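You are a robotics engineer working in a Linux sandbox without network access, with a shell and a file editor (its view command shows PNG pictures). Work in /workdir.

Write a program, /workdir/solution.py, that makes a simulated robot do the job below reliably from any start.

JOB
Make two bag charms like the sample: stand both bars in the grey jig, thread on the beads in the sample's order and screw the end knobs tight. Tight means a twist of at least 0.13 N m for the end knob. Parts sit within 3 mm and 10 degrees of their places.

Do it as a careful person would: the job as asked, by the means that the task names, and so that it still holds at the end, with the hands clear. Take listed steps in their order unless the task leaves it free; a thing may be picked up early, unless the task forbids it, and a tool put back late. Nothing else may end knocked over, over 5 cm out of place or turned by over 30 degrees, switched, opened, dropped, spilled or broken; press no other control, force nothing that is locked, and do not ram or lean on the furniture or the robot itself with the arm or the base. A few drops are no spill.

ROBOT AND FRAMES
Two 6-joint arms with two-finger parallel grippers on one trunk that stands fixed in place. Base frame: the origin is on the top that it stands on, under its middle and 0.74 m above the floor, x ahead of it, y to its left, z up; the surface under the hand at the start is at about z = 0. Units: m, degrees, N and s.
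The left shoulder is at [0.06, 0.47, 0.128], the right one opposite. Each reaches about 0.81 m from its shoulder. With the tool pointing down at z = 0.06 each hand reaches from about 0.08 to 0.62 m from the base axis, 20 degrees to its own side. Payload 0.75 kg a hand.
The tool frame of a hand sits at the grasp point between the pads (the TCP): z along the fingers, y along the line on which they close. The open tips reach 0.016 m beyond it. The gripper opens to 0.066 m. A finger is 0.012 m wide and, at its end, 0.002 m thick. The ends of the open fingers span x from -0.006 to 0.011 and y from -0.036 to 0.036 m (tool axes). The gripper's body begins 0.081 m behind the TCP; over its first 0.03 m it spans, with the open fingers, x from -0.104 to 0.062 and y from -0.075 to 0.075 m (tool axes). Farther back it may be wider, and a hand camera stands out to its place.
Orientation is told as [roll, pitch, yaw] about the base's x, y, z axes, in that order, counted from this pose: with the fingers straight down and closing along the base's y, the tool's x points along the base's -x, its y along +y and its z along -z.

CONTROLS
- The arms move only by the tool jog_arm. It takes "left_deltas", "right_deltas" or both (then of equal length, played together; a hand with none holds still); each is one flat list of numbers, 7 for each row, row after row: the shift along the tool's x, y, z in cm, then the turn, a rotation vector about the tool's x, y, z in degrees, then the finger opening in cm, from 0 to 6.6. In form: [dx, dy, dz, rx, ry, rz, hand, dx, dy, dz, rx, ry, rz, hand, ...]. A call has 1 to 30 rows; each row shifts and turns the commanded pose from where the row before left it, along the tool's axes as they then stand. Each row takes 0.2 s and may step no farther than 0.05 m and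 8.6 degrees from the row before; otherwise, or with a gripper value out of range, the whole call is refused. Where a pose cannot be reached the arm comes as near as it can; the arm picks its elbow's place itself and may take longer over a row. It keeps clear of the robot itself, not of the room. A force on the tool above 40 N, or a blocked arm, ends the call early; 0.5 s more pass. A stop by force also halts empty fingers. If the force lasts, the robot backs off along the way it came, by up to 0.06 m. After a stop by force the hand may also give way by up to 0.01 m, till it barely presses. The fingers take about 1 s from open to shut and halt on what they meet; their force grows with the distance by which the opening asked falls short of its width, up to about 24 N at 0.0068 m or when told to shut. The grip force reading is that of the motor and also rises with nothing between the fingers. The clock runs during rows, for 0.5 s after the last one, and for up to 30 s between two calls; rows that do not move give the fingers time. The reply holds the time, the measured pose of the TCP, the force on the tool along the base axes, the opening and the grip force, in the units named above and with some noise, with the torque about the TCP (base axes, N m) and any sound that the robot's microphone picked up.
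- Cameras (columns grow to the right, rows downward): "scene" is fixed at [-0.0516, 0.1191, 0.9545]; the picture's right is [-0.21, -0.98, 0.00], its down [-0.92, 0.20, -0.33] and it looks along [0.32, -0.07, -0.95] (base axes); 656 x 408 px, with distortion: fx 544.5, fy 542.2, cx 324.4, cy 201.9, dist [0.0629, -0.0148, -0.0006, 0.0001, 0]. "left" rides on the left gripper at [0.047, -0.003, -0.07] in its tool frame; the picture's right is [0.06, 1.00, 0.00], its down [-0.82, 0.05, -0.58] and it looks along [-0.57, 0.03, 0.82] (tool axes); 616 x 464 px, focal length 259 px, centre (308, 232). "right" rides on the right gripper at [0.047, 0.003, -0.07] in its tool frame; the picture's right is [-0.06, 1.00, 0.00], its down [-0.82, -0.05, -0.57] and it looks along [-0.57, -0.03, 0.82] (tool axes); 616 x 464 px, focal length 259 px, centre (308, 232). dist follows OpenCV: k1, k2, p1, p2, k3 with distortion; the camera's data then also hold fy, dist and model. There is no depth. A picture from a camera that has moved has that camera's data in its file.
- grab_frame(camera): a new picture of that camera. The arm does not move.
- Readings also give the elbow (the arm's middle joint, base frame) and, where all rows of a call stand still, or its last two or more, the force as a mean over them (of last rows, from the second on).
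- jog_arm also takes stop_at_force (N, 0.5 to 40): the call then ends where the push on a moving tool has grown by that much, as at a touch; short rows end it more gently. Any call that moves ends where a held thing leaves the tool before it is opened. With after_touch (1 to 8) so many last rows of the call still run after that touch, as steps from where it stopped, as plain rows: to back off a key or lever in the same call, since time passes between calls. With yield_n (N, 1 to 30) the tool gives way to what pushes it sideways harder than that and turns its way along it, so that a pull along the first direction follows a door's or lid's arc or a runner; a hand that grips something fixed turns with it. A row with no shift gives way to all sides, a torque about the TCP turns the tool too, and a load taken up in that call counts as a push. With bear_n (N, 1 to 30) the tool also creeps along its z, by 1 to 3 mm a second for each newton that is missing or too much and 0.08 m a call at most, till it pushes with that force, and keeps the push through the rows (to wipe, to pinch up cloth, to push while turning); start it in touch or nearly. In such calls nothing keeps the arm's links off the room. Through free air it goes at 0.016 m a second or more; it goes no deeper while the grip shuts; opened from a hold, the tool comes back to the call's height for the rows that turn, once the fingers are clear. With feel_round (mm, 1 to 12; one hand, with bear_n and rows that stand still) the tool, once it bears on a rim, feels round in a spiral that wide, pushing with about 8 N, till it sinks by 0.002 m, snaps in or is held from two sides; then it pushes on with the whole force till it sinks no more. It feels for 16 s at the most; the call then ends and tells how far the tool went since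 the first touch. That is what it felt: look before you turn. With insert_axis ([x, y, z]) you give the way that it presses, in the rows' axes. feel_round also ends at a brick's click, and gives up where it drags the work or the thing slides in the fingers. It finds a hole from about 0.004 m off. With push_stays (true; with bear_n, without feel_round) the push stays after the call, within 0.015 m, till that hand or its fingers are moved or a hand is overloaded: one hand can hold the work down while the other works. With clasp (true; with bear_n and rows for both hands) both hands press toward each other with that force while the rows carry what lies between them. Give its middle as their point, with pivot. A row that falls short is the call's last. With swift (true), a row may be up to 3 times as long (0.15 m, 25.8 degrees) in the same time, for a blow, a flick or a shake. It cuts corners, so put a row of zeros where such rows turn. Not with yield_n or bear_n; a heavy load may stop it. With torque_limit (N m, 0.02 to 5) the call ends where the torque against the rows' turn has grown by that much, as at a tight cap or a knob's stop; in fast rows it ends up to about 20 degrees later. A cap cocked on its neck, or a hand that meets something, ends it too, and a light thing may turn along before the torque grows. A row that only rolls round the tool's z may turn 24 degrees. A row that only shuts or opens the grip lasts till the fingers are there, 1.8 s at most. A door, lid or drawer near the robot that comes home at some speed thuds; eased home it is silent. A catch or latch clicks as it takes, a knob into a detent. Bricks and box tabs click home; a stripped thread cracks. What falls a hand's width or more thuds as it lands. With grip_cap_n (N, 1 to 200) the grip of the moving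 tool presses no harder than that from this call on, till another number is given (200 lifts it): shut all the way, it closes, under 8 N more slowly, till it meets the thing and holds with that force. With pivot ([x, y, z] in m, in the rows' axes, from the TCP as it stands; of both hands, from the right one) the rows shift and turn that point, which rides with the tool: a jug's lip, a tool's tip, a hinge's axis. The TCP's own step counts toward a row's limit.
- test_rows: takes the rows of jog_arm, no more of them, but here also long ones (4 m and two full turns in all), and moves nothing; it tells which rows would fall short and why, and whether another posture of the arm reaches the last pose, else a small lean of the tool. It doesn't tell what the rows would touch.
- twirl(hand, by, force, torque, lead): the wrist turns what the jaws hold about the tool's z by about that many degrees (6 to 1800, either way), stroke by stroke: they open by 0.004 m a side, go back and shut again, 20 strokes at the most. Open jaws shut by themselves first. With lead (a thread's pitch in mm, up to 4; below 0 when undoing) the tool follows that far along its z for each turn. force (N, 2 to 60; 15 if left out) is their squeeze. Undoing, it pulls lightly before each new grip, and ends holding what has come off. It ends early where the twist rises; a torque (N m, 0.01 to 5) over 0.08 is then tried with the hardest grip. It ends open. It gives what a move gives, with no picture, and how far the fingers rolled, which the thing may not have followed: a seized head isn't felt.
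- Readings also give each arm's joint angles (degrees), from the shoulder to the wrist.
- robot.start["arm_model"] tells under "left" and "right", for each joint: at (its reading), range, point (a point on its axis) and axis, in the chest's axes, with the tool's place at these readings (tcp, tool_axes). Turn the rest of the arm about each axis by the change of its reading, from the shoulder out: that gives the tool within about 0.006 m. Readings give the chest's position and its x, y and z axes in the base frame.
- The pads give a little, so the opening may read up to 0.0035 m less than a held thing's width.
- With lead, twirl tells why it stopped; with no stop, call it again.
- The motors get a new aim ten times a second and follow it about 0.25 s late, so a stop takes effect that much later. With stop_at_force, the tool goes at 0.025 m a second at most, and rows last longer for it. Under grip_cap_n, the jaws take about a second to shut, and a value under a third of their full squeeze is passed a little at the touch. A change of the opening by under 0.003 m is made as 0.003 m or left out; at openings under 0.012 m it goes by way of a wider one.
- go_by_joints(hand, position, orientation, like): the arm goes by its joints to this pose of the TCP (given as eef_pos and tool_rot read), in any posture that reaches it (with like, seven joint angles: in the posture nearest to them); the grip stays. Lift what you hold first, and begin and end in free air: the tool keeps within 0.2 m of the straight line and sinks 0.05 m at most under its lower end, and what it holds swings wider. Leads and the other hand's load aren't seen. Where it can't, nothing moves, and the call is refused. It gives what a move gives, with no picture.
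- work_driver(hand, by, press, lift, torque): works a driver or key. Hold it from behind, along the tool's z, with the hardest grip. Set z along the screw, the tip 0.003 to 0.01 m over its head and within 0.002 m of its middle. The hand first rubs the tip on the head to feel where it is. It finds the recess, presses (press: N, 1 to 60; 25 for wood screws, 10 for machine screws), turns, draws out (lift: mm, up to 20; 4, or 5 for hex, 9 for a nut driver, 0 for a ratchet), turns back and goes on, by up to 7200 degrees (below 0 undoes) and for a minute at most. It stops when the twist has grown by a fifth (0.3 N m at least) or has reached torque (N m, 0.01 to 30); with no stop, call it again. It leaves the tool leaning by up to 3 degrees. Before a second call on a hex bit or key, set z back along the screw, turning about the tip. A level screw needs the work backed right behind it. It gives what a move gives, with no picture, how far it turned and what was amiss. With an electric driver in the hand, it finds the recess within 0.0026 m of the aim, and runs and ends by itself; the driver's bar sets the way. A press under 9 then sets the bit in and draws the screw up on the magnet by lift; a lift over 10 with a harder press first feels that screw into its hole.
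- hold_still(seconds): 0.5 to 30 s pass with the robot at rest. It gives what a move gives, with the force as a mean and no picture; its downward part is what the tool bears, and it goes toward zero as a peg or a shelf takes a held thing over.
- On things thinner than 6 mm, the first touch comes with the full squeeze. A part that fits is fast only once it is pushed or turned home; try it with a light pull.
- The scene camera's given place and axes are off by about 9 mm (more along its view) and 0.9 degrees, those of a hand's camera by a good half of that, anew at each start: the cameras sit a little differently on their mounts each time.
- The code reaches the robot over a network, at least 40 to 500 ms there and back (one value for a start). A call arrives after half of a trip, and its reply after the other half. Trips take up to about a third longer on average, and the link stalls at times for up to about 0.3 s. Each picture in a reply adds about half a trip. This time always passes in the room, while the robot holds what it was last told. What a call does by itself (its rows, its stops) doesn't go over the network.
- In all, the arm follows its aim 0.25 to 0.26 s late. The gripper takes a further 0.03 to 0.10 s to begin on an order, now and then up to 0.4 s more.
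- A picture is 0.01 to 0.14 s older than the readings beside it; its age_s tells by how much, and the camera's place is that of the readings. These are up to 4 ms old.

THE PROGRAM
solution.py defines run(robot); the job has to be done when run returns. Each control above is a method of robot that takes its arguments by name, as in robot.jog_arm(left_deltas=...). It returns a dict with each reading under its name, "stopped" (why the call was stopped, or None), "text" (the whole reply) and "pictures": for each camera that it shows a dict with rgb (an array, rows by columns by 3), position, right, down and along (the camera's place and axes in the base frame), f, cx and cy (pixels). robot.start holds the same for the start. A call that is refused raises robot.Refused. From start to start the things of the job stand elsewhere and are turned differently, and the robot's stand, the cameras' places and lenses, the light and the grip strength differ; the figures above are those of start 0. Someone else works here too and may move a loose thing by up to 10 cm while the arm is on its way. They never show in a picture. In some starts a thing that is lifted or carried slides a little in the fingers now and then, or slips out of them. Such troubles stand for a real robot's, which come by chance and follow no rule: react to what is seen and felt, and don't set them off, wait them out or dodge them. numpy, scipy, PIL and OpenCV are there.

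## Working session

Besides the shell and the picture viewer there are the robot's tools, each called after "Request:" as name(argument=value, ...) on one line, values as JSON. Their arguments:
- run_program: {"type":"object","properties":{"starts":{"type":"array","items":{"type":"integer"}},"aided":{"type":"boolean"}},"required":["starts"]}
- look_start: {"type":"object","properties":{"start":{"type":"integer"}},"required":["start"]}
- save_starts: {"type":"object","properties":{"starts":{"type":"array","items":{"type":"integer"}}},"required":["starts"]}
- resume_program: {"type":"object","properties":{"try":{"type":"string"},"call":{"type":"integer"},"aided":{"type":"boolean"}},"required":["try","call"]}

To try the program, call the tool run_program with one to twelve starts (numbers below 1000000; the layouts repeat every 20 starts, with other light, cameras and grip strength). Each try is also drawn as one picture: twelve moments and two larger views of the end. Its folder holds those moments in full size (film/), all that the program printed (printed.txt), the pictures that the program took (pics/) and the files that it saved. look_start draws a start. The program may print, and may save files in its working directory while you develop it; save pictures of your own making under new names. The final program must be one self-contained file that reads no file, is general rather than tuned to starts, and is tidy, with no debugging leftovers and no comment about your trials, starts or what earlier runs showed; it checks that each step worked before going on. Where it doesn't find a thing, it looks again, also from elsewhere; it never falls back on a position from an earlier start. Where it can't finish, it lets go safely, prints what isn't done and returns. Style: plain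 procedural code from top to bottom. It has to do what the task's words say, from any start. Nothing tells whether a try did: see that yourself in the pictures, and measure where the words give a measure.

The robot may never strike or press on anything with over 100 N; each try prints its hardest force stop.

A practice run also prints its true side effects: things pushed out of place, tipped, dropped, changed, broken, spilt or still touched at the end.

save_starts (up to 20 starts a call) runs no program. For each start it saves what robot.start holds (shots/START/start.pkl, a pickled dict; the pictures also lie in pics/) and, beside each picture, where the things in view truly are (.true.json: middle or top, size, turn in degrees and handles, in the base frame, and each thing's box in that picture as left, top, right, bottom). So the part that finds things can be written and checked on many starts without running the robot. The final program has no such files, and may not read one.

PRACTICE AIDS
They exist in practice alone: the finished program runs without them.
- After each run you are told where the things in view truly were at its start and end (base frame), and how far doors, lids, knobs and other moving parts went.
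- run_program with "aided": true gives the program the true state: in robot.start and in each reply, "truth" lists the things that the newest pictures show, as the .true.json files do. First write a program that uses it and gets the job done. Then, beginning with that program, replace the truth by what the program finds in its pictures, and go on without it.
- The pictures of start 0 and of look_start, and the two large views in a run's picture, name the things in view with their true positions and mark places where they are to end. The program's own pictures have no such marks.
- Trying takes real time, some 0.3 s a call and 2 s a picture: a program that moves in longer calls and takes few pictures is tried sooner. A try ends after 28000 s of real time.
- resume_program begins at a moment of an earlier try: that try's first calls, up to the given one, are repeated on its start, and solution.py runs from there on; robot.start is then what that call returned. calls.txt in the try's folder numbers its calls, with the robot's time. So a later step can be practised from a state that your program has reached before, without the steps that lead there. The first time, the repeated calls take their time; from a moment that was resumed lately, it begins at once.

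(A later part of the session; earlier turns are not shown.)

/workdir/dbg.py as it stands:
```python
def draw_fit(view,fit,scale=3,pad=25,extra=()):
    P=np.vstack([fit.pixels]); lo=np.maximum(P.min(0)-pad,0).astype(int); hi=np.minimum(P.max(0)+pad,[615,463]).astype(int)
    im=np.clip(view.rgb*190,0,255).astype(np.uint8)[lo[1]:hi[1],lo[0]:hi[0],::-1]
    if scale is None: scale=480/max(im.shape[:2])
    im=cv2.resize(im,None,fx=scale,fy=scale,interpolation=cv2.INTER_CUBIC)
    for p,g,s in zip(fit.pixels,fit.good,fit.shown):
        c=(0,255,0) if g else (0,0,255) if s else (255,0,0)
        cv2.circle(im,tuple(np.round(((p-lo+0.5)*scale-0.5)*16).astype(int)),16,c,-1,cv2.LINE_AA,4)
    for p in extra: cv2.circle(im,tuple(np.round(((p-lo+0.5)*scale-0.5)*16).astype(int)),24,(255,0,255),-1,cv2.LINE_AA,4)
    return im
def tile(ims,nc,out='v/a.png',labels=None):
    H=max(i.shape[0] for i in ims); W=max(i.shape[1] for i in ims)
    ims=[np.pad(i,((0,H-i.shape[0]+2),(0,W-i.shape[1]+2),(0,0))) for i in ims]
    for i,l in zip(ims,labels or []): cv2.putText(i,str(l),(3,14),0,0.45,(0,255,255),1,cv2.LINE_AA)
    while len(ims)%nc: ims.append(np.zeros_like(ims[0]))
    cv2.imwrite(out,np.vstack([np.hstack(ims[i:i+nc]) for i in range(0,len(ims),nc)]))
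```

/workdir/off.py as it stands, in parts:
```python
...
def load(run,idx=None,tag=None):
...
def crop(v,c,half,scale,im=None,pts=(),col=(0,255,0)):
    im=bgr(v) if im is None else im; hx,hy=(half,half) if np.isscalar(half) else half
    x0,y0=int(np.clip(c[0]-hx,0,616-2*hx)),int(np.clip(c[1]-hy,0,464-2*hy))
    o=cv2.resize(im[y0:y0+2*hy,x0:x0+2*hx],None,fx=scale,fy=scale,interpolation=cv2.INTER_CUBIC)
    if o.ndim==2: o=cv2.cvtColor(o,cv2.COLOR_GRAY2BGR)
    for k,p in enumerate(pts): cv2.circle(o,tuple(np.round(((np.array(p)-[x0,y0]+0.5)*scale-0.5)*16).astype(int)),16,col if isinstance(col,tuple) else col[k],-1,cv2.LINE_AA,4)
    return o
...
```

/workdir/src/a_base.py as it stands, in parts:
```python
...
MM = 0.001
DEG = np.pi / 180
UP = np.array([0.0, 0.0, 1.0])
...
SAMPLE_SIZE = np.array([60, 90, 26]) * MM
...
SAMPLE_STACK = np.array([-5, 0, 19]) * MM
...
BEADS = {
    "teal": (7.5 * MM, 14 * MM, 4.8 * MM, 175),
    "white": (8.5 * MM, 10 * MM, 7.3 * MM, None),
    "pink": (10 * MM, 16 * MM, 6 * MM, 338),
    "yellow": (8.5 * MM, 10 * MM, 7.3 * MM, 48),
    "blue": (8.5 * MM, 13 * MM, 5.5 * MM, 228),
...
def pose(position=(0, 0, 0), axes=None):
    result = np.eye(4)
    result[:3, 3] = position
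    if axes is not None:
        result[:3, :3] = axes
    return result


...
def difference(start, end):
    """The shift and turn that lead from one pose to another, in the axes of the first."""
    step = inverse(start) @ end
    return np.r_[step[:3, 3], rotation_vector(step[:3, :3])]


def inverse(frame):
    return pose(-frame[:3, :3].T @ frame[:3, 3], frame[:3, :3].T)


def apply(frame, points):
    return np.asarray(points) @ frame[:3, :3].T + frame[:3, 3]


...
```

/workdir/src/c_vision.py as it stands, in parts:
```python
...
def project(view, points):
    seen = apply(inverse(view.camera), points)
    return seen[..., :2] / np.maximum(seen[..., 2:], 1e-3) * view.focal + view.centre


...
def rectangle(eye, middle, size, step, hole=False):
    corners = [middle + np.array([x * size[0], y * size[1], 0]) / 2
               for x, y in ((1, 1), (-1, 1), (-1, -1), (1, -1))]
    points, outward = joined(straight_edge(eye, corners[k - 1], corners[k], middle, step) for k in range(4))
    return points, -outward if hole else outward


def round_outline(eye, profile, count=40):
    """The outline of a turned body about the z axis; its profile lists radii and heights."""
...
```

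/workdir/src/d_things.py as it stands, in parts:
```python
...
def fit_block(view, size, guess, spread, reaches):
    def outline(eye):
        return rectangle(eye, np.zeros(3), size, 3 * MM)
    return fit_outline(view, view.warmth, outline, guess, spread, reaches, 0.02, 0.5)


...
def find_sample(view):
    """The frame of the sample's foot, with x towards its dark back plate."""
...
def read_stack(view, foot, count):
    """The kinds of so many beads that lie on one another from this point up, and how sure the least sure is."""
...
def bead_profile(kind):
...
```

```bash
cd /workdir && cat src/e_calib.py src/g_job.py dev/hooks.py off.py
```

```text
# ---------------------------------------------------------------- looking around

def camera_on(arm, point, axes, distance, sight=(-0.25, 0, 0.97)):
    """The tool's pose from which its camera sees the point well clear of the fingers."""
    return pose(point - axes @ (unit(np.array(sight)) * distance + arm.mount[:3, 3]), axes)


def look_from_above(arm, place):
    """A picture of this place on the table, taken from above everything that stands on it."""
    point = np.array([place[0], place[1], 0.0])
    outward = heading(point - arm.points[1])
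    for lean in np.arange(-10, 50, 5) * DEG:
        for distance in np.arange(0.26, 0.45, 0.02):
            goal = camera_on(arm, point, tool_axes(outward, lean), distance)
            if lowest_point(goal, hand_boxes(OPEN)) > SKY:
                break
        if joints_for(arm, goal) is not None:
            travel(arm, goal)
            break
    return look(arm)


def search(arm, finder, near, what):
    """Look at the places round the given one, the nearest first, until the finder finds its thing."""
    places = [np.array([x, y]) for x in (0.12, 0.26, 0.4) for y in arm.side * np.array([-0.05, 0.1, 0.26])]
    for place in [near[:2]] + sorted(places, key=lambda place: np.linalg.norm(place - near[:2])):
        found = finder(look_from_above(arm, place))
        if found is not None:
            return found
    raise Unfinished(f"{what} is not to be seen")


# ---------------------------------------------------------------- calibrating an arm

def calibration_poses(arm, jig, count, generator):
    """Poses that show the jig and differ as much as they can."""
    outward = heading(jig[:3, 3] - arm.points[1])
    poses, angles = [], []
    while len(poses) < 60:
        tilt = rotation(UP * outward) @ (generator.uniform([-22, -40, 0], [22, 25, 0]) * DEG)
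        axes = rotation(tilt) @ tool_axes(outward + generator.uniform(-100, 100) * DEG)
        sight = [generator.uniform(-0.3, -0.1), generator.uniform(-0.3, 0.3), 1]
        goal = camera_on(arm, jig[:3, 3], axes, generator.uniform(0.2, 0.36), sight)
        steep = (axes @ unit(np.array(sight)))[2] < -np.cos(42 * DEG)
        if steep and goal[0, 3] > 0.13 and lowest_point(goal, hand_boxes(OPEN)) > SKY:
            joints = joints_for(arm, goal)
            if joints is not None and joints[2] > 25 * DEG:
                poses.append(goal)
                angles.append(joints * [2, 2, 1.5, 1.5, 1.5, 0.6])
    angles = np.array(angles)
    chosen = [int(np.argmax(angles[:, 5]))]
    while len(chosen) < count:
        chosen.append(int(np.linalg.norm(angles[:, None] - angles[chosen], axis=2).min(axis=1).argmax()))
    chosen.sort(key=lambda k: angles[k, 5])
    return [poses[k] for k in chosen]


def sighting(view, fit):
    """What one picture tells: where the jig lies before the camera, and how much each number weighs."""
    doubt = np.linalg.inv(fit.knowledge + np.eye(6)) + np.diag(np.square([0.25 * MM] * 3 + [0.1 * DEG] * 3))
    return SimpleNamespace(view=view, seen=inverse(view.camera) @ fit.pose,
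                           weights=np.linalg.cholesky(np.linalg.inv(doubt)).T)


def sighting_miss(arm, item, jig):
    found = tool_pose(arm, item.view.joints) @ arm.mount @ item.seen
    return item.weights @ difference(found, jig if found[:3, 0] @ jig[:3, 0] > 0 else jig @ flat_pose(0, 0, np.pi))


def fit_arm(arm, sightings, jig, jig_doubt):
    """Find the errors of the joints, the camera's mount and the arm's foot that explain all sightings."""
    spread = np.r_[np.radians([3, 1, 1, 5, 2, 2]), [5 * MM] * 3, [0.6 * DEG] * 3, [5 * MM] * 3, [0.4 * DEG] * 3,
                   jig_doubt, jig_doubt, 8 * jig_doubt]

    def adopt(numbers):
        errors = numbers * spread
        arm.offsets, arm.mount, arm.base = errors[:6], arm.told_mount @ nudge(errors[6:12]), nudge(errors[12:18])
        return jig @ flat_pose(*errors[18:])

    def misses(numbers):
        moved = adopt(numbers)
        each = [sighting_miss(arm, item, moved) for item in sightings]
        return np.concatenate([miss / (1 + miss @ miss / 25) ** 0.3 for miss in each] + [numbers])

    jig = adopt(least_squares(misses, np.zeros(21), method="lm").x)
    for item in sightings:
        place_view(item.view)
    return jig


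def calibrate(arm, jig=None):
    """Learn where the hand and its camera truly are by looking at the jig from many sides."""
    rough = np.array([0.03, 0.03, 0.02, 4 * DEG, 4 * DEG, 0.1])
    close = np.array([2 * MM] * 3 + [0.7 * DEG] * 3)
    generator = np.random.default_rng(0)
    for attempt in range(3):
        seen = search(arm, lambda view: find_jig(view, rough), WORK_MIDDLE if jig is None else jig[:3, 3], "the jig")
        seen = level(seen.pose, JIG_SIZE[2])
        known = jig is not None and np.linalg.norm(seen[:3, 3] - jig[:3, 3]) < 0.06 and attempt == 0
        views = []
        for goal in calibration_poses(arm, seen, 10, generator):
            travel(arm, goal)
            views.append(look(arm))
        fits = [(view, find_jig(view, rough)) for view in views]
        sightings = [sighting(view, fit) for view, fit in fits if fit is not None]
        if len(sightings) < 6:
            continue
        found = fit_arm(arm, sightings, jig if known else seen, 0.3 * MM if known else 50 * MM)
        fits = [(view, fit_jig(view, found, close, (3, 2, 2))) for view in views]
        sightings = [sighting(view, fit) for view, fit in fits if fit.score > 0.7]
        if len(sightings) >= 8:
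            return fit_arm(arm, sightings, found, 0.3 * MM if known else 50 * MM), views
    raise Unfinished(f"the {arm.name} arm cannot be calibrated")


# ---------------------------------------------------------------- what stands where

def update_room(job):
    """Put everything that the hands must keep clear of into the room."""
    room = job.room
    room.clear()
    room["fixed"] = job.fixed
    room["sample"] = np.vstack([block_points(job.sample, SAMPLE_SIZE),
                                block_points(job.sample, PLATE_SIZE, (PLATE_PLACE, 0)),
                                post_points(apply(job.sample, SAMPLE_STACK), 10 * MM, 0.126)])
    room["jig"] = block_points(job.jig, JIG_SIZE)
    room["holder"] = block_points(job.holder, HOLDER_SIZE)
    for k in range(2):
        if job.in_holder[k]:
            room["waiting", k] = post_points(holder_slot(job, k)[:3, 3], 2 * MM, HOLDER_SIZE[2] + BAR_HEIGHT)
        if job.charms[k].standing:
            room["charm", k] = post_points(jig_slot(job, k)[:3, 3], 9 * MM, JIG_SIZE[2] + BAR_HEIGHT + 5 * MM)
    for thing in job.loose:
        room[id(thing)] = post_points(thing.place, 8 * MM, thing.place[2] + 8 * MM)


def holder_slot(job, k):
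    return job.holder @ pose([HOLDER_PLACES[k], 0, 0])


def jig_slot(job, k):
    return job.jig @ pose([SLOT_PLACES[k], 0, 0])


def other_woodwork(views, known):
    """Points in the air that lie on wood in every picture that shows them, apart from the known things."""
    spans = np.arange(-0.05, 0.62, 0.012), np.arange(-0.56, 0.1, 0.012), np.arange(0.03, 0.175, 0.02)
    points = np.stack(np.meshgrid(*spans), axis=-1).reshape(-1, 3)
    wooden, bare = np.zeros(len(points)), np.zeros(len(points))
    for view in views:
        pixels = project(view, points)
        sight = unit(points - view.camera[:3, 3])
        shown = in_picture(view, pixels) & (sight[:, 2] < -0.45) & (sight @ view.camera[:3, 2] > 0)
        columns, rows = np.round(pixels[shown]).astype(int).T
        wood = cv2.dilate(np.uint8(view.warmth > 0.12), np.ones((5, 5), np.uint8))[rows, columns]
        wooden[shown] += view.free[rows, columns] * wood
        bare[shown] += view.free[rows, columns] * (1 - wood)
    points = points[(wooden >= 2) & (bare <= 0.2 * wooden)]
    return points[np.linalg.norm(points[:, None, :2] - np.array(known)[:, :2], axis=2).min(axis=1) > 0.085]


def read_sample(job):
    """Look at the sample from the front and name its beads from the bottom up."""
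    arm = job.right
    foot = apply(job.sample, SAMPLE_STACK)
    arm.grip = OPEN
    for side in (0, 25 * DEG, -25 * DEG, 45 * DEG, -45 * DEG):
        options = []
        for lean in np.radians([0, 10, 20, 30]):
            for slant in np.radians([45, 52, 60]):
                for distance in (0.15, 0.18, 0.22):
                    axes = tool_axes(heading(job.sample[:3, 0]) + side, lean)
                    sight = [-np.sin(slant - lean), 0, np.cos(slant - lean)]
                    options.append(SimpleNamespace(poses=[camera_on(arm, foot + UP * 0.03, axes, distance, sight)],
                                                   cost=abs(slant - 55 * DEG) * 3 + distance * 10 - lean))
        option = choose(arm, options, OPEN + 0.02)
        if option is None:
            continue
        travel(arm, option.poses[0])
        view = look(arm)
        spread = np.array([3 * MM, 3 * MM, 1 * MM, 0.3 * DEG, 0.3 * DEG, 2 * DEG])
        foot = apply(fit_block(view, SAMPLE_SIZE, job.sample, spread, (5, 3, 2)).pose, SAMPLE_STACK)
        order, sure = max((read_stack(view, foot + UP * rise * MM, BEADS_ON_A_BAR) for rise in (0, -1.5, 1.5, -3, 3)),
                          key=lambda reading: reading[1])
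        say('sample', order, sure)  # dev
        if sure > 0.7:
            return order
    raise Unfinished("the beads of the sample cannot be made out")


def survey(job):
    """Calibrate the right arm, and find the things that stand up from the table."""
    arm = job.right
    job.jig, views = calibrate(arm)
    show_cal(arm)  # dev

    def remembering(finder):
        def find(view):
            views.append(view)
            return finder(view)
        return find

    def first_seen(finder, place):
        seen = [frame for frame in map(finder, views) if frame is not None]
        return seen[-1][:3, 3] if seen else np.array(place)

    job.holder = search(arm, remembering(find_holder), first_seen(find_holder, [0.25, -0.17, 0]), "the bar holder")
    job.sample = search(arm, remembering(find_sample), first_seen(find_sample, [0.42, -0.05, 0]), "the sample")
    views += [look_from_above(arm, np.array([x, -0.3])) for x in (0.36, 0.18)]
    wood = other_woodwork(views, [job.holder[:3, 3], job.sample[:3, 3]])
    job.fixed = np.vstack([wood, post_points(np.zeros(3), 0.03, 0.5), post_points(np.zeros(3), 0.055, 0.08)])
    pickle.dump(wood, open('wood.pk', 'wb'))  # dev
    for view in views:
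        for place in knobs_in(view):
            if place[1] < 0.1 and all(np.linalg.norm(place - thing.place) > 0.02 for thing in job.loose):
                job.loose.append(SimpleNamespace(kind="knob", place=place))
    say('knobs', [t.place / MM for t in job.loose], 'wood', len(wood))  # dev
    update_room(job)
    arm.room_floor = 0.02


# ---------------------------------------------------------------- standing the bars

def refit_jig(job, view):
    fit = fit_jig(view, job.jig, np.array([4 * MM, 4 * MM, 1 * MM, 0.3 * DEG, 0.3 * DEG, 2 * DEG]), (8, 5, 3, 2, 2))
    say('  jig %.2f n%d' % (fit.score, fit.shown.sum()), difference(job.jig, fit.pose) * ([1000] * 3 + [57.3] * 3))  # dev
    job.jig = fit.pose


def lower(arm, goal_at, heights):
    for height in heights:
        move(arm, goal_at(height))


def stand_bar(job):
    arm = job.right
    options = []
    for k in np.flatnonzero(job.in_holder):
        for turn in (0, np.pi):
            for cost, height in ((0, 27 * MM), (1.5, 40 * MM), (2, 55 * MM)):
                grasp = holder_slot(job, k) @ pose([0, 0, height], tool_axes(turn))
                off = abs(wrap(heading(-grasp[:3, 0]) - heading(grasp[:3, 3] - arm.points[1])))
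                options.append(SimpleNamespace(cost=cost + 0.2 * off, poses=[grasp], k=k, turn=turn, height=height))
    picks = [choose(arm, [o for o in options if o.k == k], 24 * MM, ("waiting", k), "holder") for k in np.flatnonzero(job.in_holder)]
    pick = min((p for p in picks if p is not None), key=lambda p: p.cost)

    def over_bar(rise):
        return holder_slot(job, pick.k) @ pose([0, 0, pick.height + rise], tool_axes(pick.turn))

    arm.grip = 24 * MM
    travel(arm, over_bar(115 * MM - pick.height))
    spread = np.array([4 * MM, 4 * MM, 1 * MM, 0.3 * DEG, 0.3 * DEG, 5 * DEG])
    fit = fit_block(look(arm), HOLDER_SIZE, job.holder, spread, (8, 5, 3, 2))
    say('holder %.2f' % fit.score, difference(job.holder, fit.pose) * ([1000] * 3 + [57.3] * 3))  # dev
    job.holder = fit.pose
    lower(arm, over_bar, (20 * MM, 6 * MM, 0))
    settle(arm, over_bar(0), 1.2 * MM)
    rep(arm, over_bar(0), 'bar grasp')  # dev
    set_grip(arm, 0)
    held = inverse(tool_pose(arm)) @ holder_slot(job, pick.k)
    held[1, 3] = 0
    job.in_holder[pick.k] = False
    update_room(job)
    lower(arm, over_bar, (8 * MM, 20 * MM, 60 * MM))
    look(arm)

    options = []
    for k in range(2):
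        for turn in (0, np.pi):
            if not job.charms[k].standing:
                goal = jig_slot(job, k) @ flat_pose(0, 0, turn) @ inverse(held)
                off = abs(wrap(heading(-goal[:3, 0]) - heading(goal[:3, 3] - arm.points[1])))
                farther = np.linalg.norm(goal[:3, 3] - arm.points[1])
                options.append(SimpleNamespace(cost=0.2 * off - 3 * farther + 3, poses=[goal, shifted(goal, UP * 0.06)], k=k, turn=turn))
    put = choose(arm, options, 24 * MM, "jig")

    def over_slot(rise):
        return jig_slot(job, put.k) @ flat_pose(0, 0, put.turn, rise) @ inverse(held)

    travel(arm, over_slot(60 * MM), 30 * MM)
    refit_jig(job, look(arm))
    lower(arm, over_slot, (35 * MM, 26 * MM))
    refit_jig(job, look(arm))
    for rise in (22, 19, 17, 14, 11):
        move(arm, over_slot(rise * MM))
        rep(arm, over_slot(rise * MM), ' in %d' % rise)  # dev
    if miss_of(arm, over_slot(0))[2] > 13.5 * MM:
        send_rows(arm, [np.zeros(6)] * 3, bear_n=4, feel_round=3)
        arm.lead = np.zeros(6)
    else:
        lower(arm, over_slot, (5 * MM, 0))
    rep(arm, over_slot(0), 'bar in')  # dev
    set_grip(arm, 24 * MM)
    job.charms[put.k].standing = True
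    move(arm, over_slot(10 * MM), raised(arm, over_slot(0), 0.135))
    update_room(job)


# ---------------------------------------------------------------- beads and knobs

def tip_of(job, k):
    return apply(jig_slot(job, k), [0, 0, BAR_HEIGHT])


def shape_of(kind):
    return knob_profile() if kind == "knob" else bead_profile(kind)


def threading_plan(job, arm, k, leans):
    tip = tip_of(job, k)
    options = []
    for lean in leans:
        for yaw, off in yaws_from(arm, tip):
            axes = tool_axes(yaw, lean)
            poses = [pose(tip + UP * rise - axes[:, 2] * 10 * MM, axes) for rise in (25 * MM, -18 * MM)]
            options.append(SimpleNamespace(cost=lean * 2 + off * 0.3, poses=poses, yaw=yaw, lean=lean))
    return choose(arm, options, 30 * MM, ("charm", k), "jig")


def pick_up(job, arm, thing, lean):
    profile = shape_of(thing.kind)
    radius, half = profile.max(axis=0)
    opening = 2 * radius + 14 * MM

    def grasp(axes, rise=0.0):
        depth = FINGERTIP - (half - 1.2 * MM - 6 * MM * np.sin(lean)) / np.cos(lean)
        return pose(thing.place - axes[:, 2] * depth + UP * rise, axes)

    options = [SimpleNamespace(cost=0.3 * off, yaw=yaw, poses=[grasp(tool_axes(yaw, lean), rise) for rise in (0, 0.04)])
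               for yaw, off in yaws_from(arm, thing.place)]
    axes = tool_axes(choose(arm, options, opening, id(thing)).yaw, lean)
    arm.grip = opening
    travel(arm, grasp(axes, 45 * MM))
    for rises in ((14 * MM,), (4 * MM, 0)):
        view = look(arm)
        fit = fit_round(view, profile, view.rgb, pose(thing.place), [4 * MM, 4 * MM, 0.5 * MM])
        say('  ', thing.kind, 'fit %.2f' % fit.score, (fit.pose[:3, 3] - thing.place) / MM, truth_of(view, thing))  # dev
        thing.place = fit.pose[:3, 3]
        lower(arm, lambda rise: grasp(axes, rise), rises)
    settle(arm, grasp(axes), 1.2 * MM, 2)
    rep(arm, grasp(axes), ' grasp')  # dev
    look(arm)  # dev
    set_grip(arm, 0)
    held = inverse(tool_pose(arm)) @ pose(thing.place)
    held[1, 3] = 0
    job.loose = [other for other in job.loose if other is not thing]
    update_room(job)
    move(arm, grasp(axes, 35 * MM))
    return measure_held(look(arm), thing.kind, held)


def measure_held(view, kind, held):
    guess = pose(apply(view.tool, held[:3, 3]), rotation(UP * heading(view.tool[:3, 1])))
    fit = fit_round(view, shape_of(kind), view.rgb, guess, [0.5 * MM, 2 * MM, 1 * MM], True)
    moved = pose(apply(inverse(view.tool), fit.pose[:3, 3]), held[:3, :3])
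    say('  held %.2f w %.1f' % (fit.score, view.grip / MM), held[:3, 3] / MM, (moved[:3, 3] - held[:3, 3]) / MM)  # dev
    return moved


def bring_over_tip(job, arm, k, plan, kind, held):
    axes = tool_axes(plan.yaw, plan.lean)
    half = shape_of(kind)[:, 1].max()

    def over_tip(rise):
        return pose(tip_of(job, k) + UP * (half + rise) - axes @ held[:3, 3], axes)

    back = -rotation(UP * plan.yaw)[:, 0] * (0.025 + 0.05 * np.sin(plan.lean))
    travel(arm, shifted(over_tip(16 * MM), back), 5 * MM)
    view = look(arm)
    refit_jig(job, view)
    held = measure_held(view, kind, held)
    move(arm, over_tip(12 * MM))
    return over_tip


def thread_bead(job, k, kind):
    arm = job.left
    plan = threading_plan(job, arm, k, np.radians([0, 10, 20, 30, 38]))
    bead = next(thing for thing in job.loose if thing.kind == kind)
    held = pick_up(job, arm, bead, plan.lean)
    over_tip = bring_over_tip(job, arm, k, plan, kind, held)
    for rise in (6, 2, -3, -10, -20):
        move(arm, over_tip(rise * MM))
        rep(arm, over_tip(rise * MM), ' thread %d' % rise)  # dev
        if rise in (2, -20): look(arm)  # dev
    set_grip(arm, arm.width + 14 * MM)
    job.charms[k].beads.append(kind)
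    move(arm, over_tip(20 * MM))
    view = look(arm)
    say('stack', read_stack(view, apply(jig_slot(job, k), [0, 0, COLLAR_HEIGHT]), len(job.charms[k].beads)))  # dev


def screw_knob(job, k):
    arm = job.right
    plan = threading_plan(job, arm, k, [0.0])
    knob = next(thing for thing in job.loose if thing.kind == "knob")
    held = pick_up(job, arm, knob, 0.0)
    over_tip = bring_over_tip(job, arm, k, plan, "knob", held)
    for rise in (6, 3, 1, -1, -3, -5):
        move(arm, over_tip(rise * MM))
        rep(arm, over_tip(rise * MM), ' knob %d' % rise)  # dev
        if miss_of(arm, over_tip(rise * MM))[2] > 2.5 * MM and rise < 0:
            break
    look(arm)  # dev
    for _ in range(3):
        reply = control(arm, "twirl", hand=arm.name, by=1080, force=15, torque=0.17, lead=1.0)
        say('TWIRL', extra(reply)); rep(arm, over_tip(0), ' after')  # dev
        refit_jig(job, look(arm))  # dev
        if reply["stopped"]:
            break
    arm.lead = np.zeros(6)
    set_grip(arm, 30 * MM)
    move(arm, shifted(tool_pose(arm), UP * 0.03))
    look(arm)  # dev


# ---------------------------------------------------------------- the job

def make_charms(job):
    park(job.left)
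    survey(job)
    order = read_sample(job)
    for _ in range(2):
        stand_bar(job)
    park(job.right)
    job.jig, views = calibrate(job.left, job.jig)
    show_cal(job.left)  # dev
    job.left.room_floor = 0.02
    seen = [bead.place for view in views for bead in beads_in(view) if bead.place[1] > 0.03]
    view = look_from_above(job.left, np.median(seen, axis=0) if len(seen) > 5 else np.array([0.28, 0.2]))
    view = look_from_above(job.left, np.mean([bead.place for bead in beads_in(view)], axis=0))
    job.loose += beads_in(view)
    say([(t.kind, *np.round(t.place[:2] / MM)) for t in job.loose])  # dev
    update_room(job)
    for k in range(2):
        for kind in order:
            thread_bead(job, k, kind)
    park(job.left)
    for k in range(2):
        screw_knob(job, k)
    park(job.right)


def run(robot):
    robot = Proxy(robot)  # dev
    job = SimpleNamespace(room={}, loose=[], in_holder=[True, True])
    job.left, job.right = make_arm(robot, "left", job.room), make_arm(robot, "right", job.room)
    job.charms = [SimpleNamespace(standing=False, beads=[], closed=False) for _ in range(2)]
    try:
        make_charms(job)
    except Unfinished as trouble:
        print("Not finished:", trouble)
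    say('end')  # dev


# ================================================================ development hooks
import pickle, time, traceback, inspect
np.set_printoptions(suppress=True, precision=2, linewidth=220)
DEV = SimpleNamespace(views=[], calls=0, t=0.0, truth={}, log=[], start=None)
class Proxy:
    def __init__(s, robot): s.r = robot; s.start = robot.start; s.Refused = robot.Refused
    def __getattr__(s, name):
        def call(**kw):
            reply = getattr(s.r, name)(**kw); DEV.calls += 1
            DEV.t = reply.get('time_s', DEV.t); DEV.reply = reply
            if reply.get('stopped'): print('   [call %d stopped: %s]' % (DEV.calls, reply['stopped']))
            return reply
        return call
def arm_state(arm): return {k: (list(v) if k == 'whites' else v) for k, v in vars(arm).items() if k not in ('robot', 'room')}
_make_view = make_view
def make_view(arm, picture):
    view = _make_view(arm, picture)
    tag = '/'.join(f.function for f in reversed(inspect.stack(0)[2:6]) if f.function not in ('run', 'dev_run', '<module>', 'job_run', 'look'))
    p = {k: picture[k] for k in ('position', 'right', 'down', 'along', 'f', 'cx', 'cy')}
    p['png'] = cv2.imencode('.jpg' if False else '.png', np.asarray(picture['rgb']), [cv2.IMWRITE_PNG_COMPRESSION, 1])[1]
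    view.index = len(DEV.views); DEV.views.append(1)
    with open('views.pk', 'ab') as f: pickle.dump(dict(picture=p, arm=arm_state(arm), tag=tag, call=DEV.calls, t=DEV.t, truth=DEV.reply.get('truth')), f)
    return view
def say(*a): print('[%d %.0fs v%d]' % (DEV.calls, DEV.t, len(DEV.views) - 1), *a)
def show_cal(arm):
    m = difference(arm.told_mount, arm.mount); b = difference(np.eye(4), arm.base)
    say(arm.name, 'dq', arm.offsets / DEG, 'cam', m[:3] / MM, m[3:] / DEG, 'base', b[:3] / MM, b[3:] / DEG)
def truth(robot, name): return [t for t in robot.start['truth'] if t['name'] == name]
def rep(arm, goal, tag):
    t = tool_pose(arm); d = goal[:3,:3].T @ miss_of(arm, goal); m = miss_of(arm, goal); y = goal[:3, 1]; x = np.cross(y, UP)
    say(tag, 'miss out/side/up', np.array([m @ x, m @ y, m[2]]) / MM, 'rot', (difference(goal, t)[3:] / DEG).round(1), 'Fz', arm.force[2], 'w %.1f' % (arm.width / MM))
def extra(reply):
    return ' | '.join(l for l in reply['text'].split('\n') if not l.startswith(('left_', 'right_', 'chest', 'time_s')))
def truth_of(view, thing):
    T = DEV.reply.get('truth') or []
    T = [t for t in T if thing.kind in t['name']]
    if not T: return ''
    t = min(T, key=lambda t: np.linalg.norm(np.array(t['centre']) - thing.place))
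    return 'true %s tilt %s' % (t['centre'], t['tilt'])
import pickle,glob,time,sys,json
exec(''.join(l for f in sorted(glob.glob('src/[a-y]_*.py')) for l in open(f) if not l.rstrip().endswith('# dev')))
exec(open('dbg.py').read())
np.set_printoptions(suppress=True,precision=2,linewidth=200)
def raw(run):
    run=glob.glob('runs/'+run+'*')[0] if not run.startswith('runs/') else run
    out=[]
    with open(run+'/views.pk','rb') as f:
        while True:
            try: out.append(pickle.load(f))
            except EOFError: return out
def load(run,idx=None,tag=None):
    R=raw(run); last={r['arm']['name']:r['arm'] for r in R}; V={}
    for k,r in enumerate(R):
        if idx is not None and k not in idx: continue
        if tag is not None and tag not in r['tag']: continue
        a=dict(r['arm']); 
        if not a['offsets'].any():
            for key in('offsets','mount','base'): a[key]=last[a['name']][key]
        a['whites']=list(a['whites'][:-1] if len(a['whites'])<12 else a['whites'])
        arm=SimpleNamespace(**a,room={}); p=dict(r['picture']); p['rgb']=cv2.imdecode(p['png'],1)
        v=make_view(arm,p); v.tag=r['tag']; v.index=k; v.call=r['call']; v.truth=r['truth']; v.raw=p['rgb']; v.t=r['t']; V[k]=v
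    return V
def bgr(v): return np.ascontiguousarray(v.raw[:,:,::-1])
def shown(v): return np.clip(v.rgb*190,0,255).astype(np.uint8)[:,:,::-1].copy()
def crop(v,c,half,scale,im=None,pts=(),col=(0,255,0)):
    im=bgr(v) if im is None else im; hx,hy=(half,half) if np.isscalar(half) else half
    x0,y0=int(np.clip(c[0]-hx,0,616-2*hx)),int(np.clip(c[1]-hy,0,464-2*hy))
    o=cv2.resize(im[y0:y0+2*hy,x0:x0+2*hx],None,fx=scale,fy=scale,interpolation=cv2.INTER_CUBIC)
    if o.ndim==2: o=cv2.cvtColor(o,cv2.COLOR_GRAY2BGR)
    for k,p in enumerate(pts): cv2.circle(o,tuple(np.round(((np.array(p)-[x0,y0]+0.5)*scale-0.5)*16).astype(int)),16,col if isinstance(col,tuple) else col[k],-1,cv2.LINE_AA,4)
    return o
if __name__=='__main__':
    run=sys.argv[1]
    if len(sys.argv)==2:
        for k,r in enumerate(raw(run)): print(k,r['call'],r['arm']['name'],r['tag'])
    else:
        nc=int(sys.argv[2]); sc=float(sys.argv[3]); idx=[]
        for a in sys.argv[4:]: idx+=list(range(int(a.split('-')[0]),int(a.split('-')[-1])+1))
        V=load(run,idx); tile([cv2.resize(bgr(V[k]),None,fx=sc,fy=sc,interpolation=cv2.INTER_AREA) for k in idx if k in V],nc,labels=['%d c%d %s'%(k,V[k].call,V[k].tag[-30:]) for k in idx if k in V])
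def tri(obs):
    A=np.zeros((3,3));b=np.zeros(3)
    for v,p in obs:
        d=sight_lines(v,np.array(p,float)); M=np.eye(3)-np.outer(d,d); A+=M; b+=M@v.camera[:3,3]
    return np.linalg.solve(A,b)
```

```bash
cd /workdir && cat dbg.py && ls runs && cat runs/011_start0/printed.txt | tail -40 && python off.py 011_start0 && python off.py 011_start0 2 1 11-16
```

```text
def draw_fit(view,fit,scale=3,pad=25,extra=()):
    P=np.vstack([fit.pixels]); lo=np.maximum(P.min(0)-pad,0).astype(int); hi=np.minimum(P.max(0)+pad,[615,463]).astype(int)
    im=np.clip(view.rgb*190,0,255).astype(np.uint8)[lo[1]:hi[1],lo[0]:hi[0],::-1]
    if scale is None: scale=480/max(im.shape[:2])
    im=cv2.resize(im,None,fx=scale,fy=scale,interpolation=cv2.INTER_CUBIC)
    for p,g,s in zip(fit.pixels,fit.good,fit.shown):
        c=(0,255,0) if g else (0,0,255) if s else (255,0,0)
        cv2.circle(im,tuple(np.round(((p-lo+0.5)*scale-0.5)*16).astype(int)),16,c,-1,cv2.LINE_AA,4)
    for p in extra: cv2.circle(im,tuple(np.round(((p-lo+0.5)*scale-0.5)*16).astype(int)),24,(255,0,255),-1,cv2.LINE_AA,4)
    return im
def tile(ims,nc,out='v/a.png',labels=None):
    H=max(i.shape[0] for i in ims); W=max(i.shape[1] for i in ims)
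    ims=[np.pad(i,((0,H-i.shape[0]+2),(0,W-i.shape[1]+2),(0,0))) for i in ims]
    for i,l in zip(ims,labels or []): cv2.putText(i,str(l),(3,14),0,0.45,(0,255,255),1,cv2.LINE_AA)
    while len(ims)%nc: ims.append(np.zeros_like(ims[0]))
    cv2.imwrite(out,np.vstack([np.hstack(ims[i:i+nc]) for i in range(0,len(ims),nc)]))
002_start1
003_start0
004_start0
005_start0
006_start17
006_start6
007_start17
008_start17
009_start0
009_start12
009_start18
009_start5
010_start0
010_start3
011_start0
011_start3
[23 42s v10] right dq [-0.06 -0.23  0.51  1.99 -0.9  -0.88] cam [-0.84 -3.14  2.99] [ 0.12  0.04 -0.06] base [ 0.02 -0.01  0.39] [-0.23 -0.22 -0.  ]
[31 57s v14] knobs [array([ 332.07, -211.18,    8.  ]), array([ 398.96, -236.84,    8.  ])] wood 563
[31 57s v14]   chose cost 1.13 room 18 {}
[33 62s v15] sample ['yellow', 'teal', 'white', 'pink', 'yellow'] 0.7333333333333333
[33 62s v15]   chose cost 1.59 room 16 {}
[35 68s v16] holder 0.97 [-0.41  0.01  0.47 -0.    0.05  0.04]
[38 72s v16] bar grasp miss out/side/up [-0.13  0.01 -0.5 ] rot [ 0.1 -0.3  0.1] Fz 4.5 w 24.2
[43 76s v17]   chose cost 1.91 room 71 {}
[45 82s v18]   jig 0.79 n84 [ 0.17 -0.05 -0.91 -0.    0.04 -0.05]
[48 84s v19]   jig 0.78 n69 [-0.9   0.17  0.59 -0.03  0.01  0.09]
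[49 86s v19]  in 22 miss out/side/up [-1.28 -0.43 -1.31] rot [ 0.2  0.4 -0.4] Fz 3.5 w 2.6
[50 87s v19]  in 19 miss out/side/up [1.05 0.54 0.28] rot [-0.2 -0.   0.2] Fz 4.2 w 2.6
[51 88s v19]  in 17 miss out/side/up [ 1.16 -0.08  1.07] rot [-0.2 -0.1  0.1] Fz 4.4 w 2.6
[52 89s v19]  in 14 miss out/side/up [-0.31  0.54  1.37] rot [-0.2 -0.1 -0.1] Fz 4.5 w 2.6
[53 90s v19]  in 11 miss out/side/up [-0.38  0.17  1.07] rot [ 0.  -0.1 -0.1] Fz 3.0 w 2.6
[55 92s v19] bar in miss out/side/up [-0.53  0.76  0.77] rot [-0.5  0.3 -0.2] Fz 8.0 w 2.6
Traceback (most recent call last):
  File "solution.py", line 1230, in run
    make_charms(job)
    ~~~~~~~~~~~^^^^^
  File "solution.py", line 1204, in make_charms
    stand_bar(job)
    ~~~~~~~~~^^^^^
  File "solution.py", line 1025, in stand_bar
    pick = min((p for p in picks if p is not None), key=lambda p: p.cost)
ValueError: min() iterable argument is empty
0 3 right survey/calibrate/search/look_from_above
1 5 right make_charms/survey/calibrate
2 7 right make_charms/survey/calibrate
3 9 right make_charms/survey/calibrate
4 11 right make_charms/survey/calibrate
5 13 right make_charms/survey/calibrate
6 15 right make_charms/survey/calibrate
7 17 right make_charms/survey/calibrate
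8 19 right make_charms/survey/calibrate
9 21 right make_charms/survey/calibrate
10 23 right make_charms/survey/calibrate
11 25 right make_charms/survey/search/look_from_above
12 27 right make_charms/survey/search/look_from_above
13 29 right make_charms/survey/look_from_above
14 31 right make_charms/survey/look_from_above
15 33 right make_charms/read_sample
16 35 right make_charms/stand_bar
17 43 right make_charms/stand_bar
18 45 right make_charms/stand_bar
19 48 right make_charms/stand_bar
```

View /workdir/start0/pics/000_scene.png

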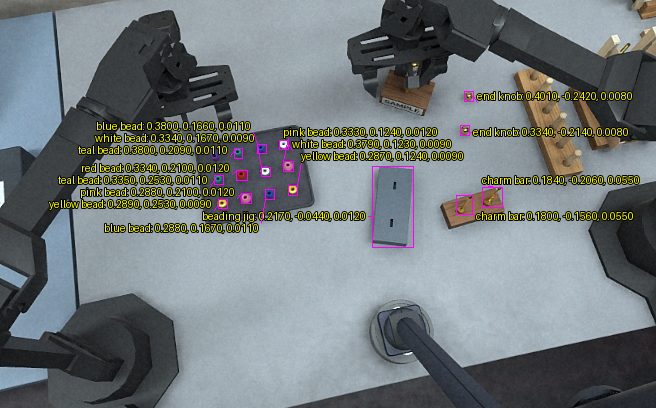

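View /workdir/v/a.png

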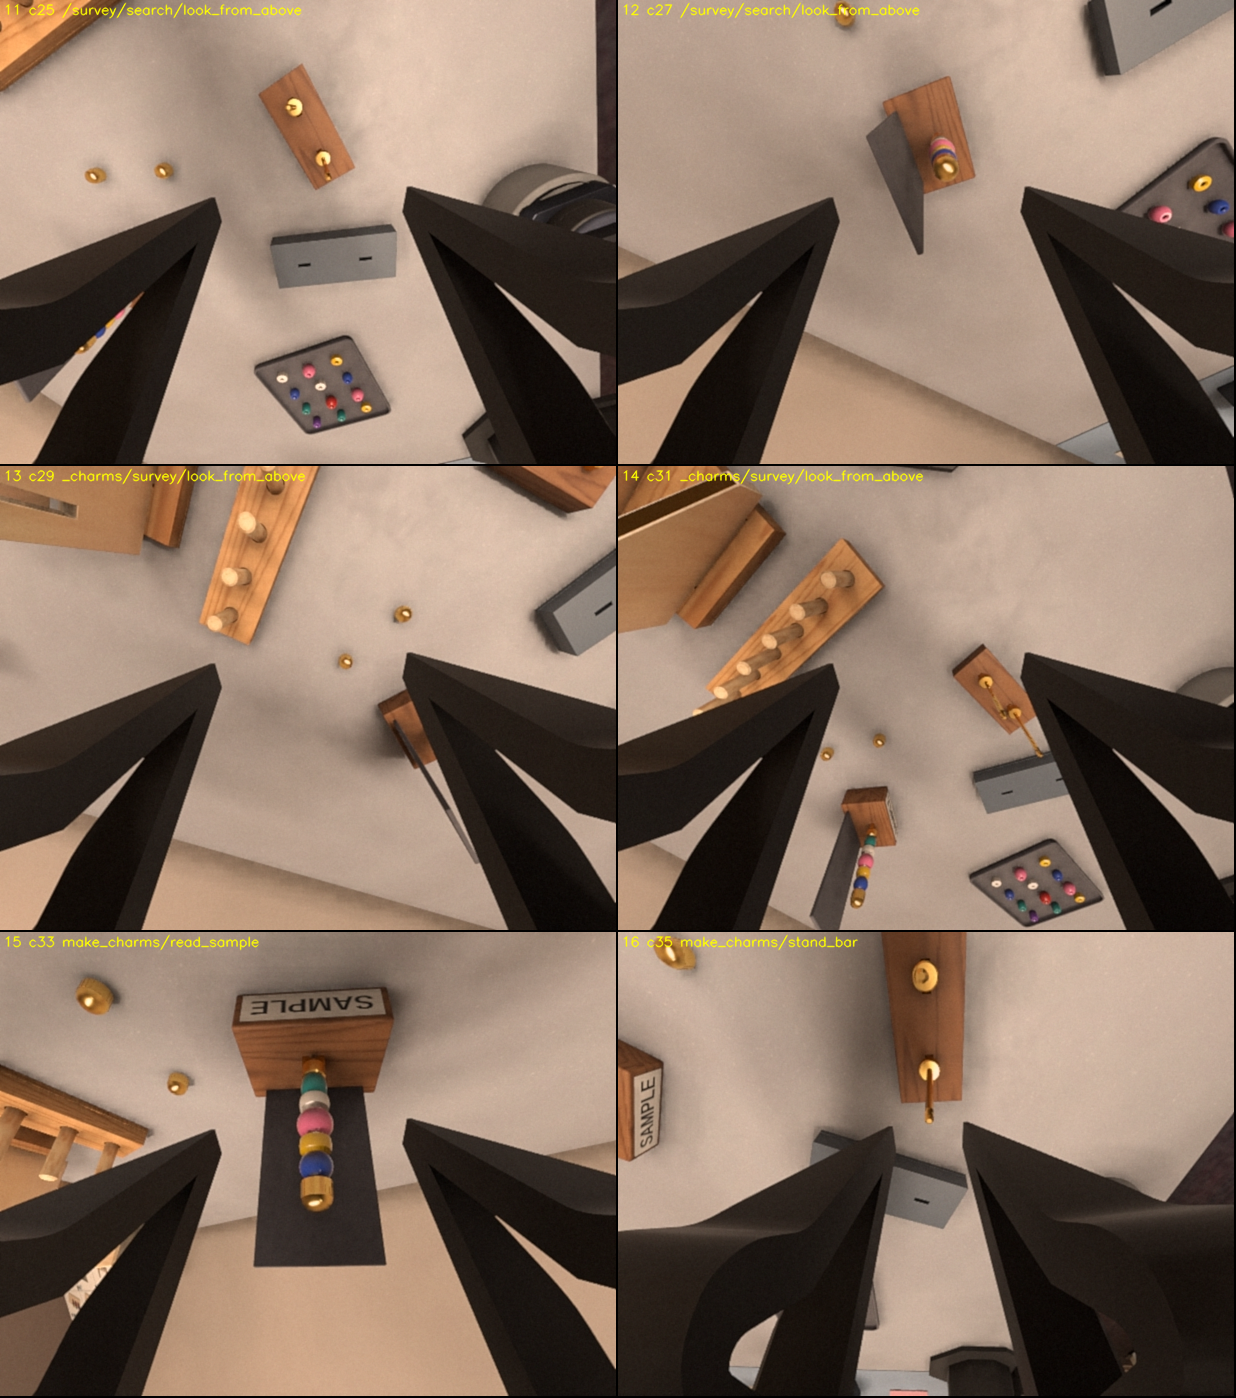

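```bash
cd /workdir && cat > t20.py <<'E'
from off import *
ims=[]
for run in ('011_start0','011_start3'):
    V=load(run)
    s=[f for f in (find_sample(v) for v in V.values() if 'search' in v.tag) if f is not None][-1]
    v=[v for v in V.values() if 'read_sample' in v.tag][0]
    spread = np.array([3 * MM, 3 * MM, 1 * MM, 0.3 * DEG, 0.3 * DEG, 2 * DEG])
    fit=fit_block(v, SAMPLE_SIZE, s, spread, (5, 3, 2)); print(fit.score,difference(s,fit.pose)*1000)
    foot=apply(fit.pose,SAMPLE_STACK)
    pts=[];cols=[]
    z=0
    for k in ['teal','white','pink','yellow','blue']:
        fr=pose(foot+UP*(z+BEADS[k][1]/2)); z+=BEADS[k][1]
        p,_=round_outline(apply(inverse(fr),v.camera[:3,3]),bead_profile(k)); pts+=list(project(v,apply(fr,p)))
    pts+=list(fit.pixels)
    ims.append(crop(v,project(v,foot+UP*0.03),(90,130),3.2,pts=pts))
    for rise in range(-12,13,2): print(rise,read_stack(v,foot+UP*rise*MM,5))
    w=pickle.load(open(f'runs/{run}/wood.pk','rb'))
    im=np.zeros((700,500,3),np.uint8)
    for p in w[np.argsort(w[:,2])]: cv2.circle(im,(int(-p[1]*800),int(600-p[0]*800)),3,(int(p[2]*1400),100,255-int(p[2]*1400)),-1)
    ims.append(im)
tile(ims,2)
E
python t20.py
```

```text
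0.48 [ 1.27  0.72  0.13 -1.25  0.68  1.4 ]
-12 (['yellow', 'yellow', 'teal', 'white', 'pink'], np.float64(0.26666666666666666))
-10 (['yellow', 'yellow', 'teal', 'pink', 'yellow'], np.float64(0.26666666666666666))
-8 (['yellow', 'teal', 'white', 'pink', 'yellow'], np.float64(0.6666666666666666))
-6 (['yellow', 'teal', 'white', 'pink', 'yellow'], np.float64(0.7333333333333333))
-4 (['yellow', 'teal', 'white', 'pink', 'yellow'], np.float64(0.8))
-2 (['yellow', 'teal', 'white', 'pink', 'yellow'], np.float64(0.5333333333333333))
0 (['yellow', 'teal', 'pink', 'yellow', 'yellow'], np.float64(0.26666666666666666))
2 (['teal', 'white', 'pink', 'yellow', 'blue'], np.float64(0.4666666666666667))
4 (['teal', 'white', 'pink', 'yellow', 'blue'], np.float64(0.8666666666666667))
6 (['teal', 'white', 'pink', 'yellow', 'blue'], np.float64(0.8))
8 (['teal', 'white', 'pink', 'yellow', 'blue'], np.float64(0.5333333333333333))
10 (['teal', 'pink', 'yellow', 'yellow', 'blue'], np.float64(0.26666666666666666))
12 (['white', 'white', 'pink', 'yellow', 'blue'], np.float64(0.3333333333333333))Traceback (most recent call last):
  File "/workdir/t20.py", line 6, in <module>
    v=[v for v in V.values() if 'read_sample' in v.tag][0]
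      ~~~~~~~~~~~~~~~~~~~~~~~~~~~~~~~~~~~~~~~~~~~~~~~~~^^^
IndexError: list index out of range
```

View /workdir/v/a.png

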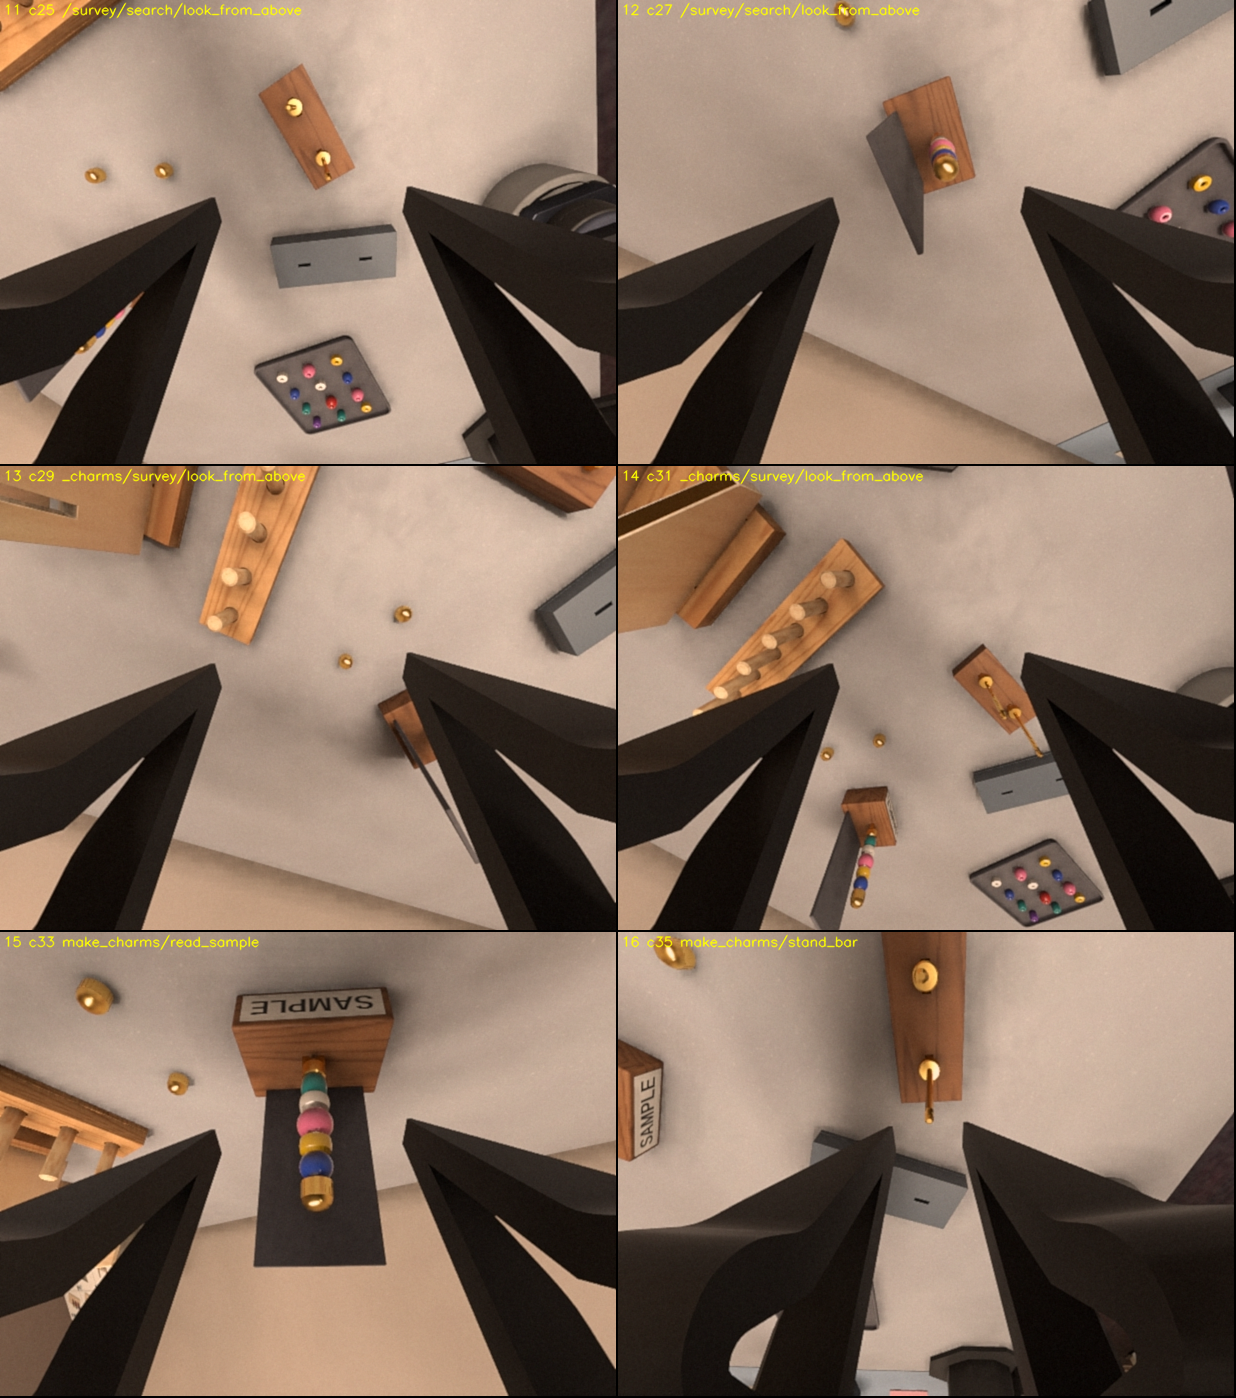

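```bash
cd /workdir && cat > t20.py <<'E'
from off import *
ims=[]
run='011_start0'
V=load(run)
s=[f for f in (find_sample(v) for v in V.values() if 'search' in v.tag) if f is not None][-1]
for k in (12,14,15):
    v=V[k]
    foot=apply(s,SAMPLE_STACK)
    pts=[];cols=[]
    z=0
    for k in ['teal','white','pink','yellow','blue']:
        fr=pose(foot+UP*(z+BEADS[k][1]/2)); z+=BEADS[k][1]
        p,_=round_outline(apply(inverse(fr),v.camera[:3,3]),bead_profile(k),20); pts+=list(project(v,apply(fr,p)))
    pts+=list(project(v,apply(s,rectangle(np.array([0,0,1.]),np.zeros(3),SAMPLE_SIZE,4*MM)[0])))
    ims.append(crop(v,project(v,foot+UP*0.02),(80,120),2.6,pts=pts))
w=pickle.load(open(f'runs/{run}/wood.pk','rb'))
im=np.zeros((500,400,3),np.uint8)
for p in w[np.argsort(w[:,2])]: cv2.circle(im,(int(-p[1]*700),int(450-p[0]*700)),3,(int(p[2]*1400),100,255-int(p[2]*1400)),-1)
ims.append(im)
tile(ims,4)
print(w[w[:,1]>-0.3])
E
python t20.py
```

```text
[[ 0.26 -0.3   0.11]
 [ 0.27 -0.3   0.11]
 [ 0.17 -0.27  0.15]
 [ 0.18 -0.27  0.15]
 [ 0.18 -0.27  0.17]
 [ 0.29 -0.25  0.17]
 [ 0.57 -0.12  0.13]
 [ 0.59 -0.09  0.15]
 [ 0.61 -0.09  0.13]
 [ 0.55 -0.08  0.17]
 [ 0.59 -0.08  0.15]
 [ 0.61 -0.08  0.13]
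 [ 0.55 -0.07  0.17]
 [ 0.59 -0.07  0.15]
 [ 0.61 -0.07  0.13]
 [ 0.55 -0.06  0.17]
 [ 0.57 -0.06  0.15]
 [ 0.59 -0.06  0.15]
 [ 0.61 -0.06  0.13]
 [ 0.55 -0.04  0.17]
 [ 0.59 -0.04  0.15]
 [ 0.61 -0.04  0.13]
 [ 0.55 -0.03  0.17]
 [ 0.59 -0.03  0.15]
 [ 0.6  -0.03  0.13]
 [ 0.61 -0.03  0.13]
 [ 0.55 -0.02  0.17]
 [ 0.59 -0.02  0.15]
 [ 0.61 -0.02  0.13]]
```

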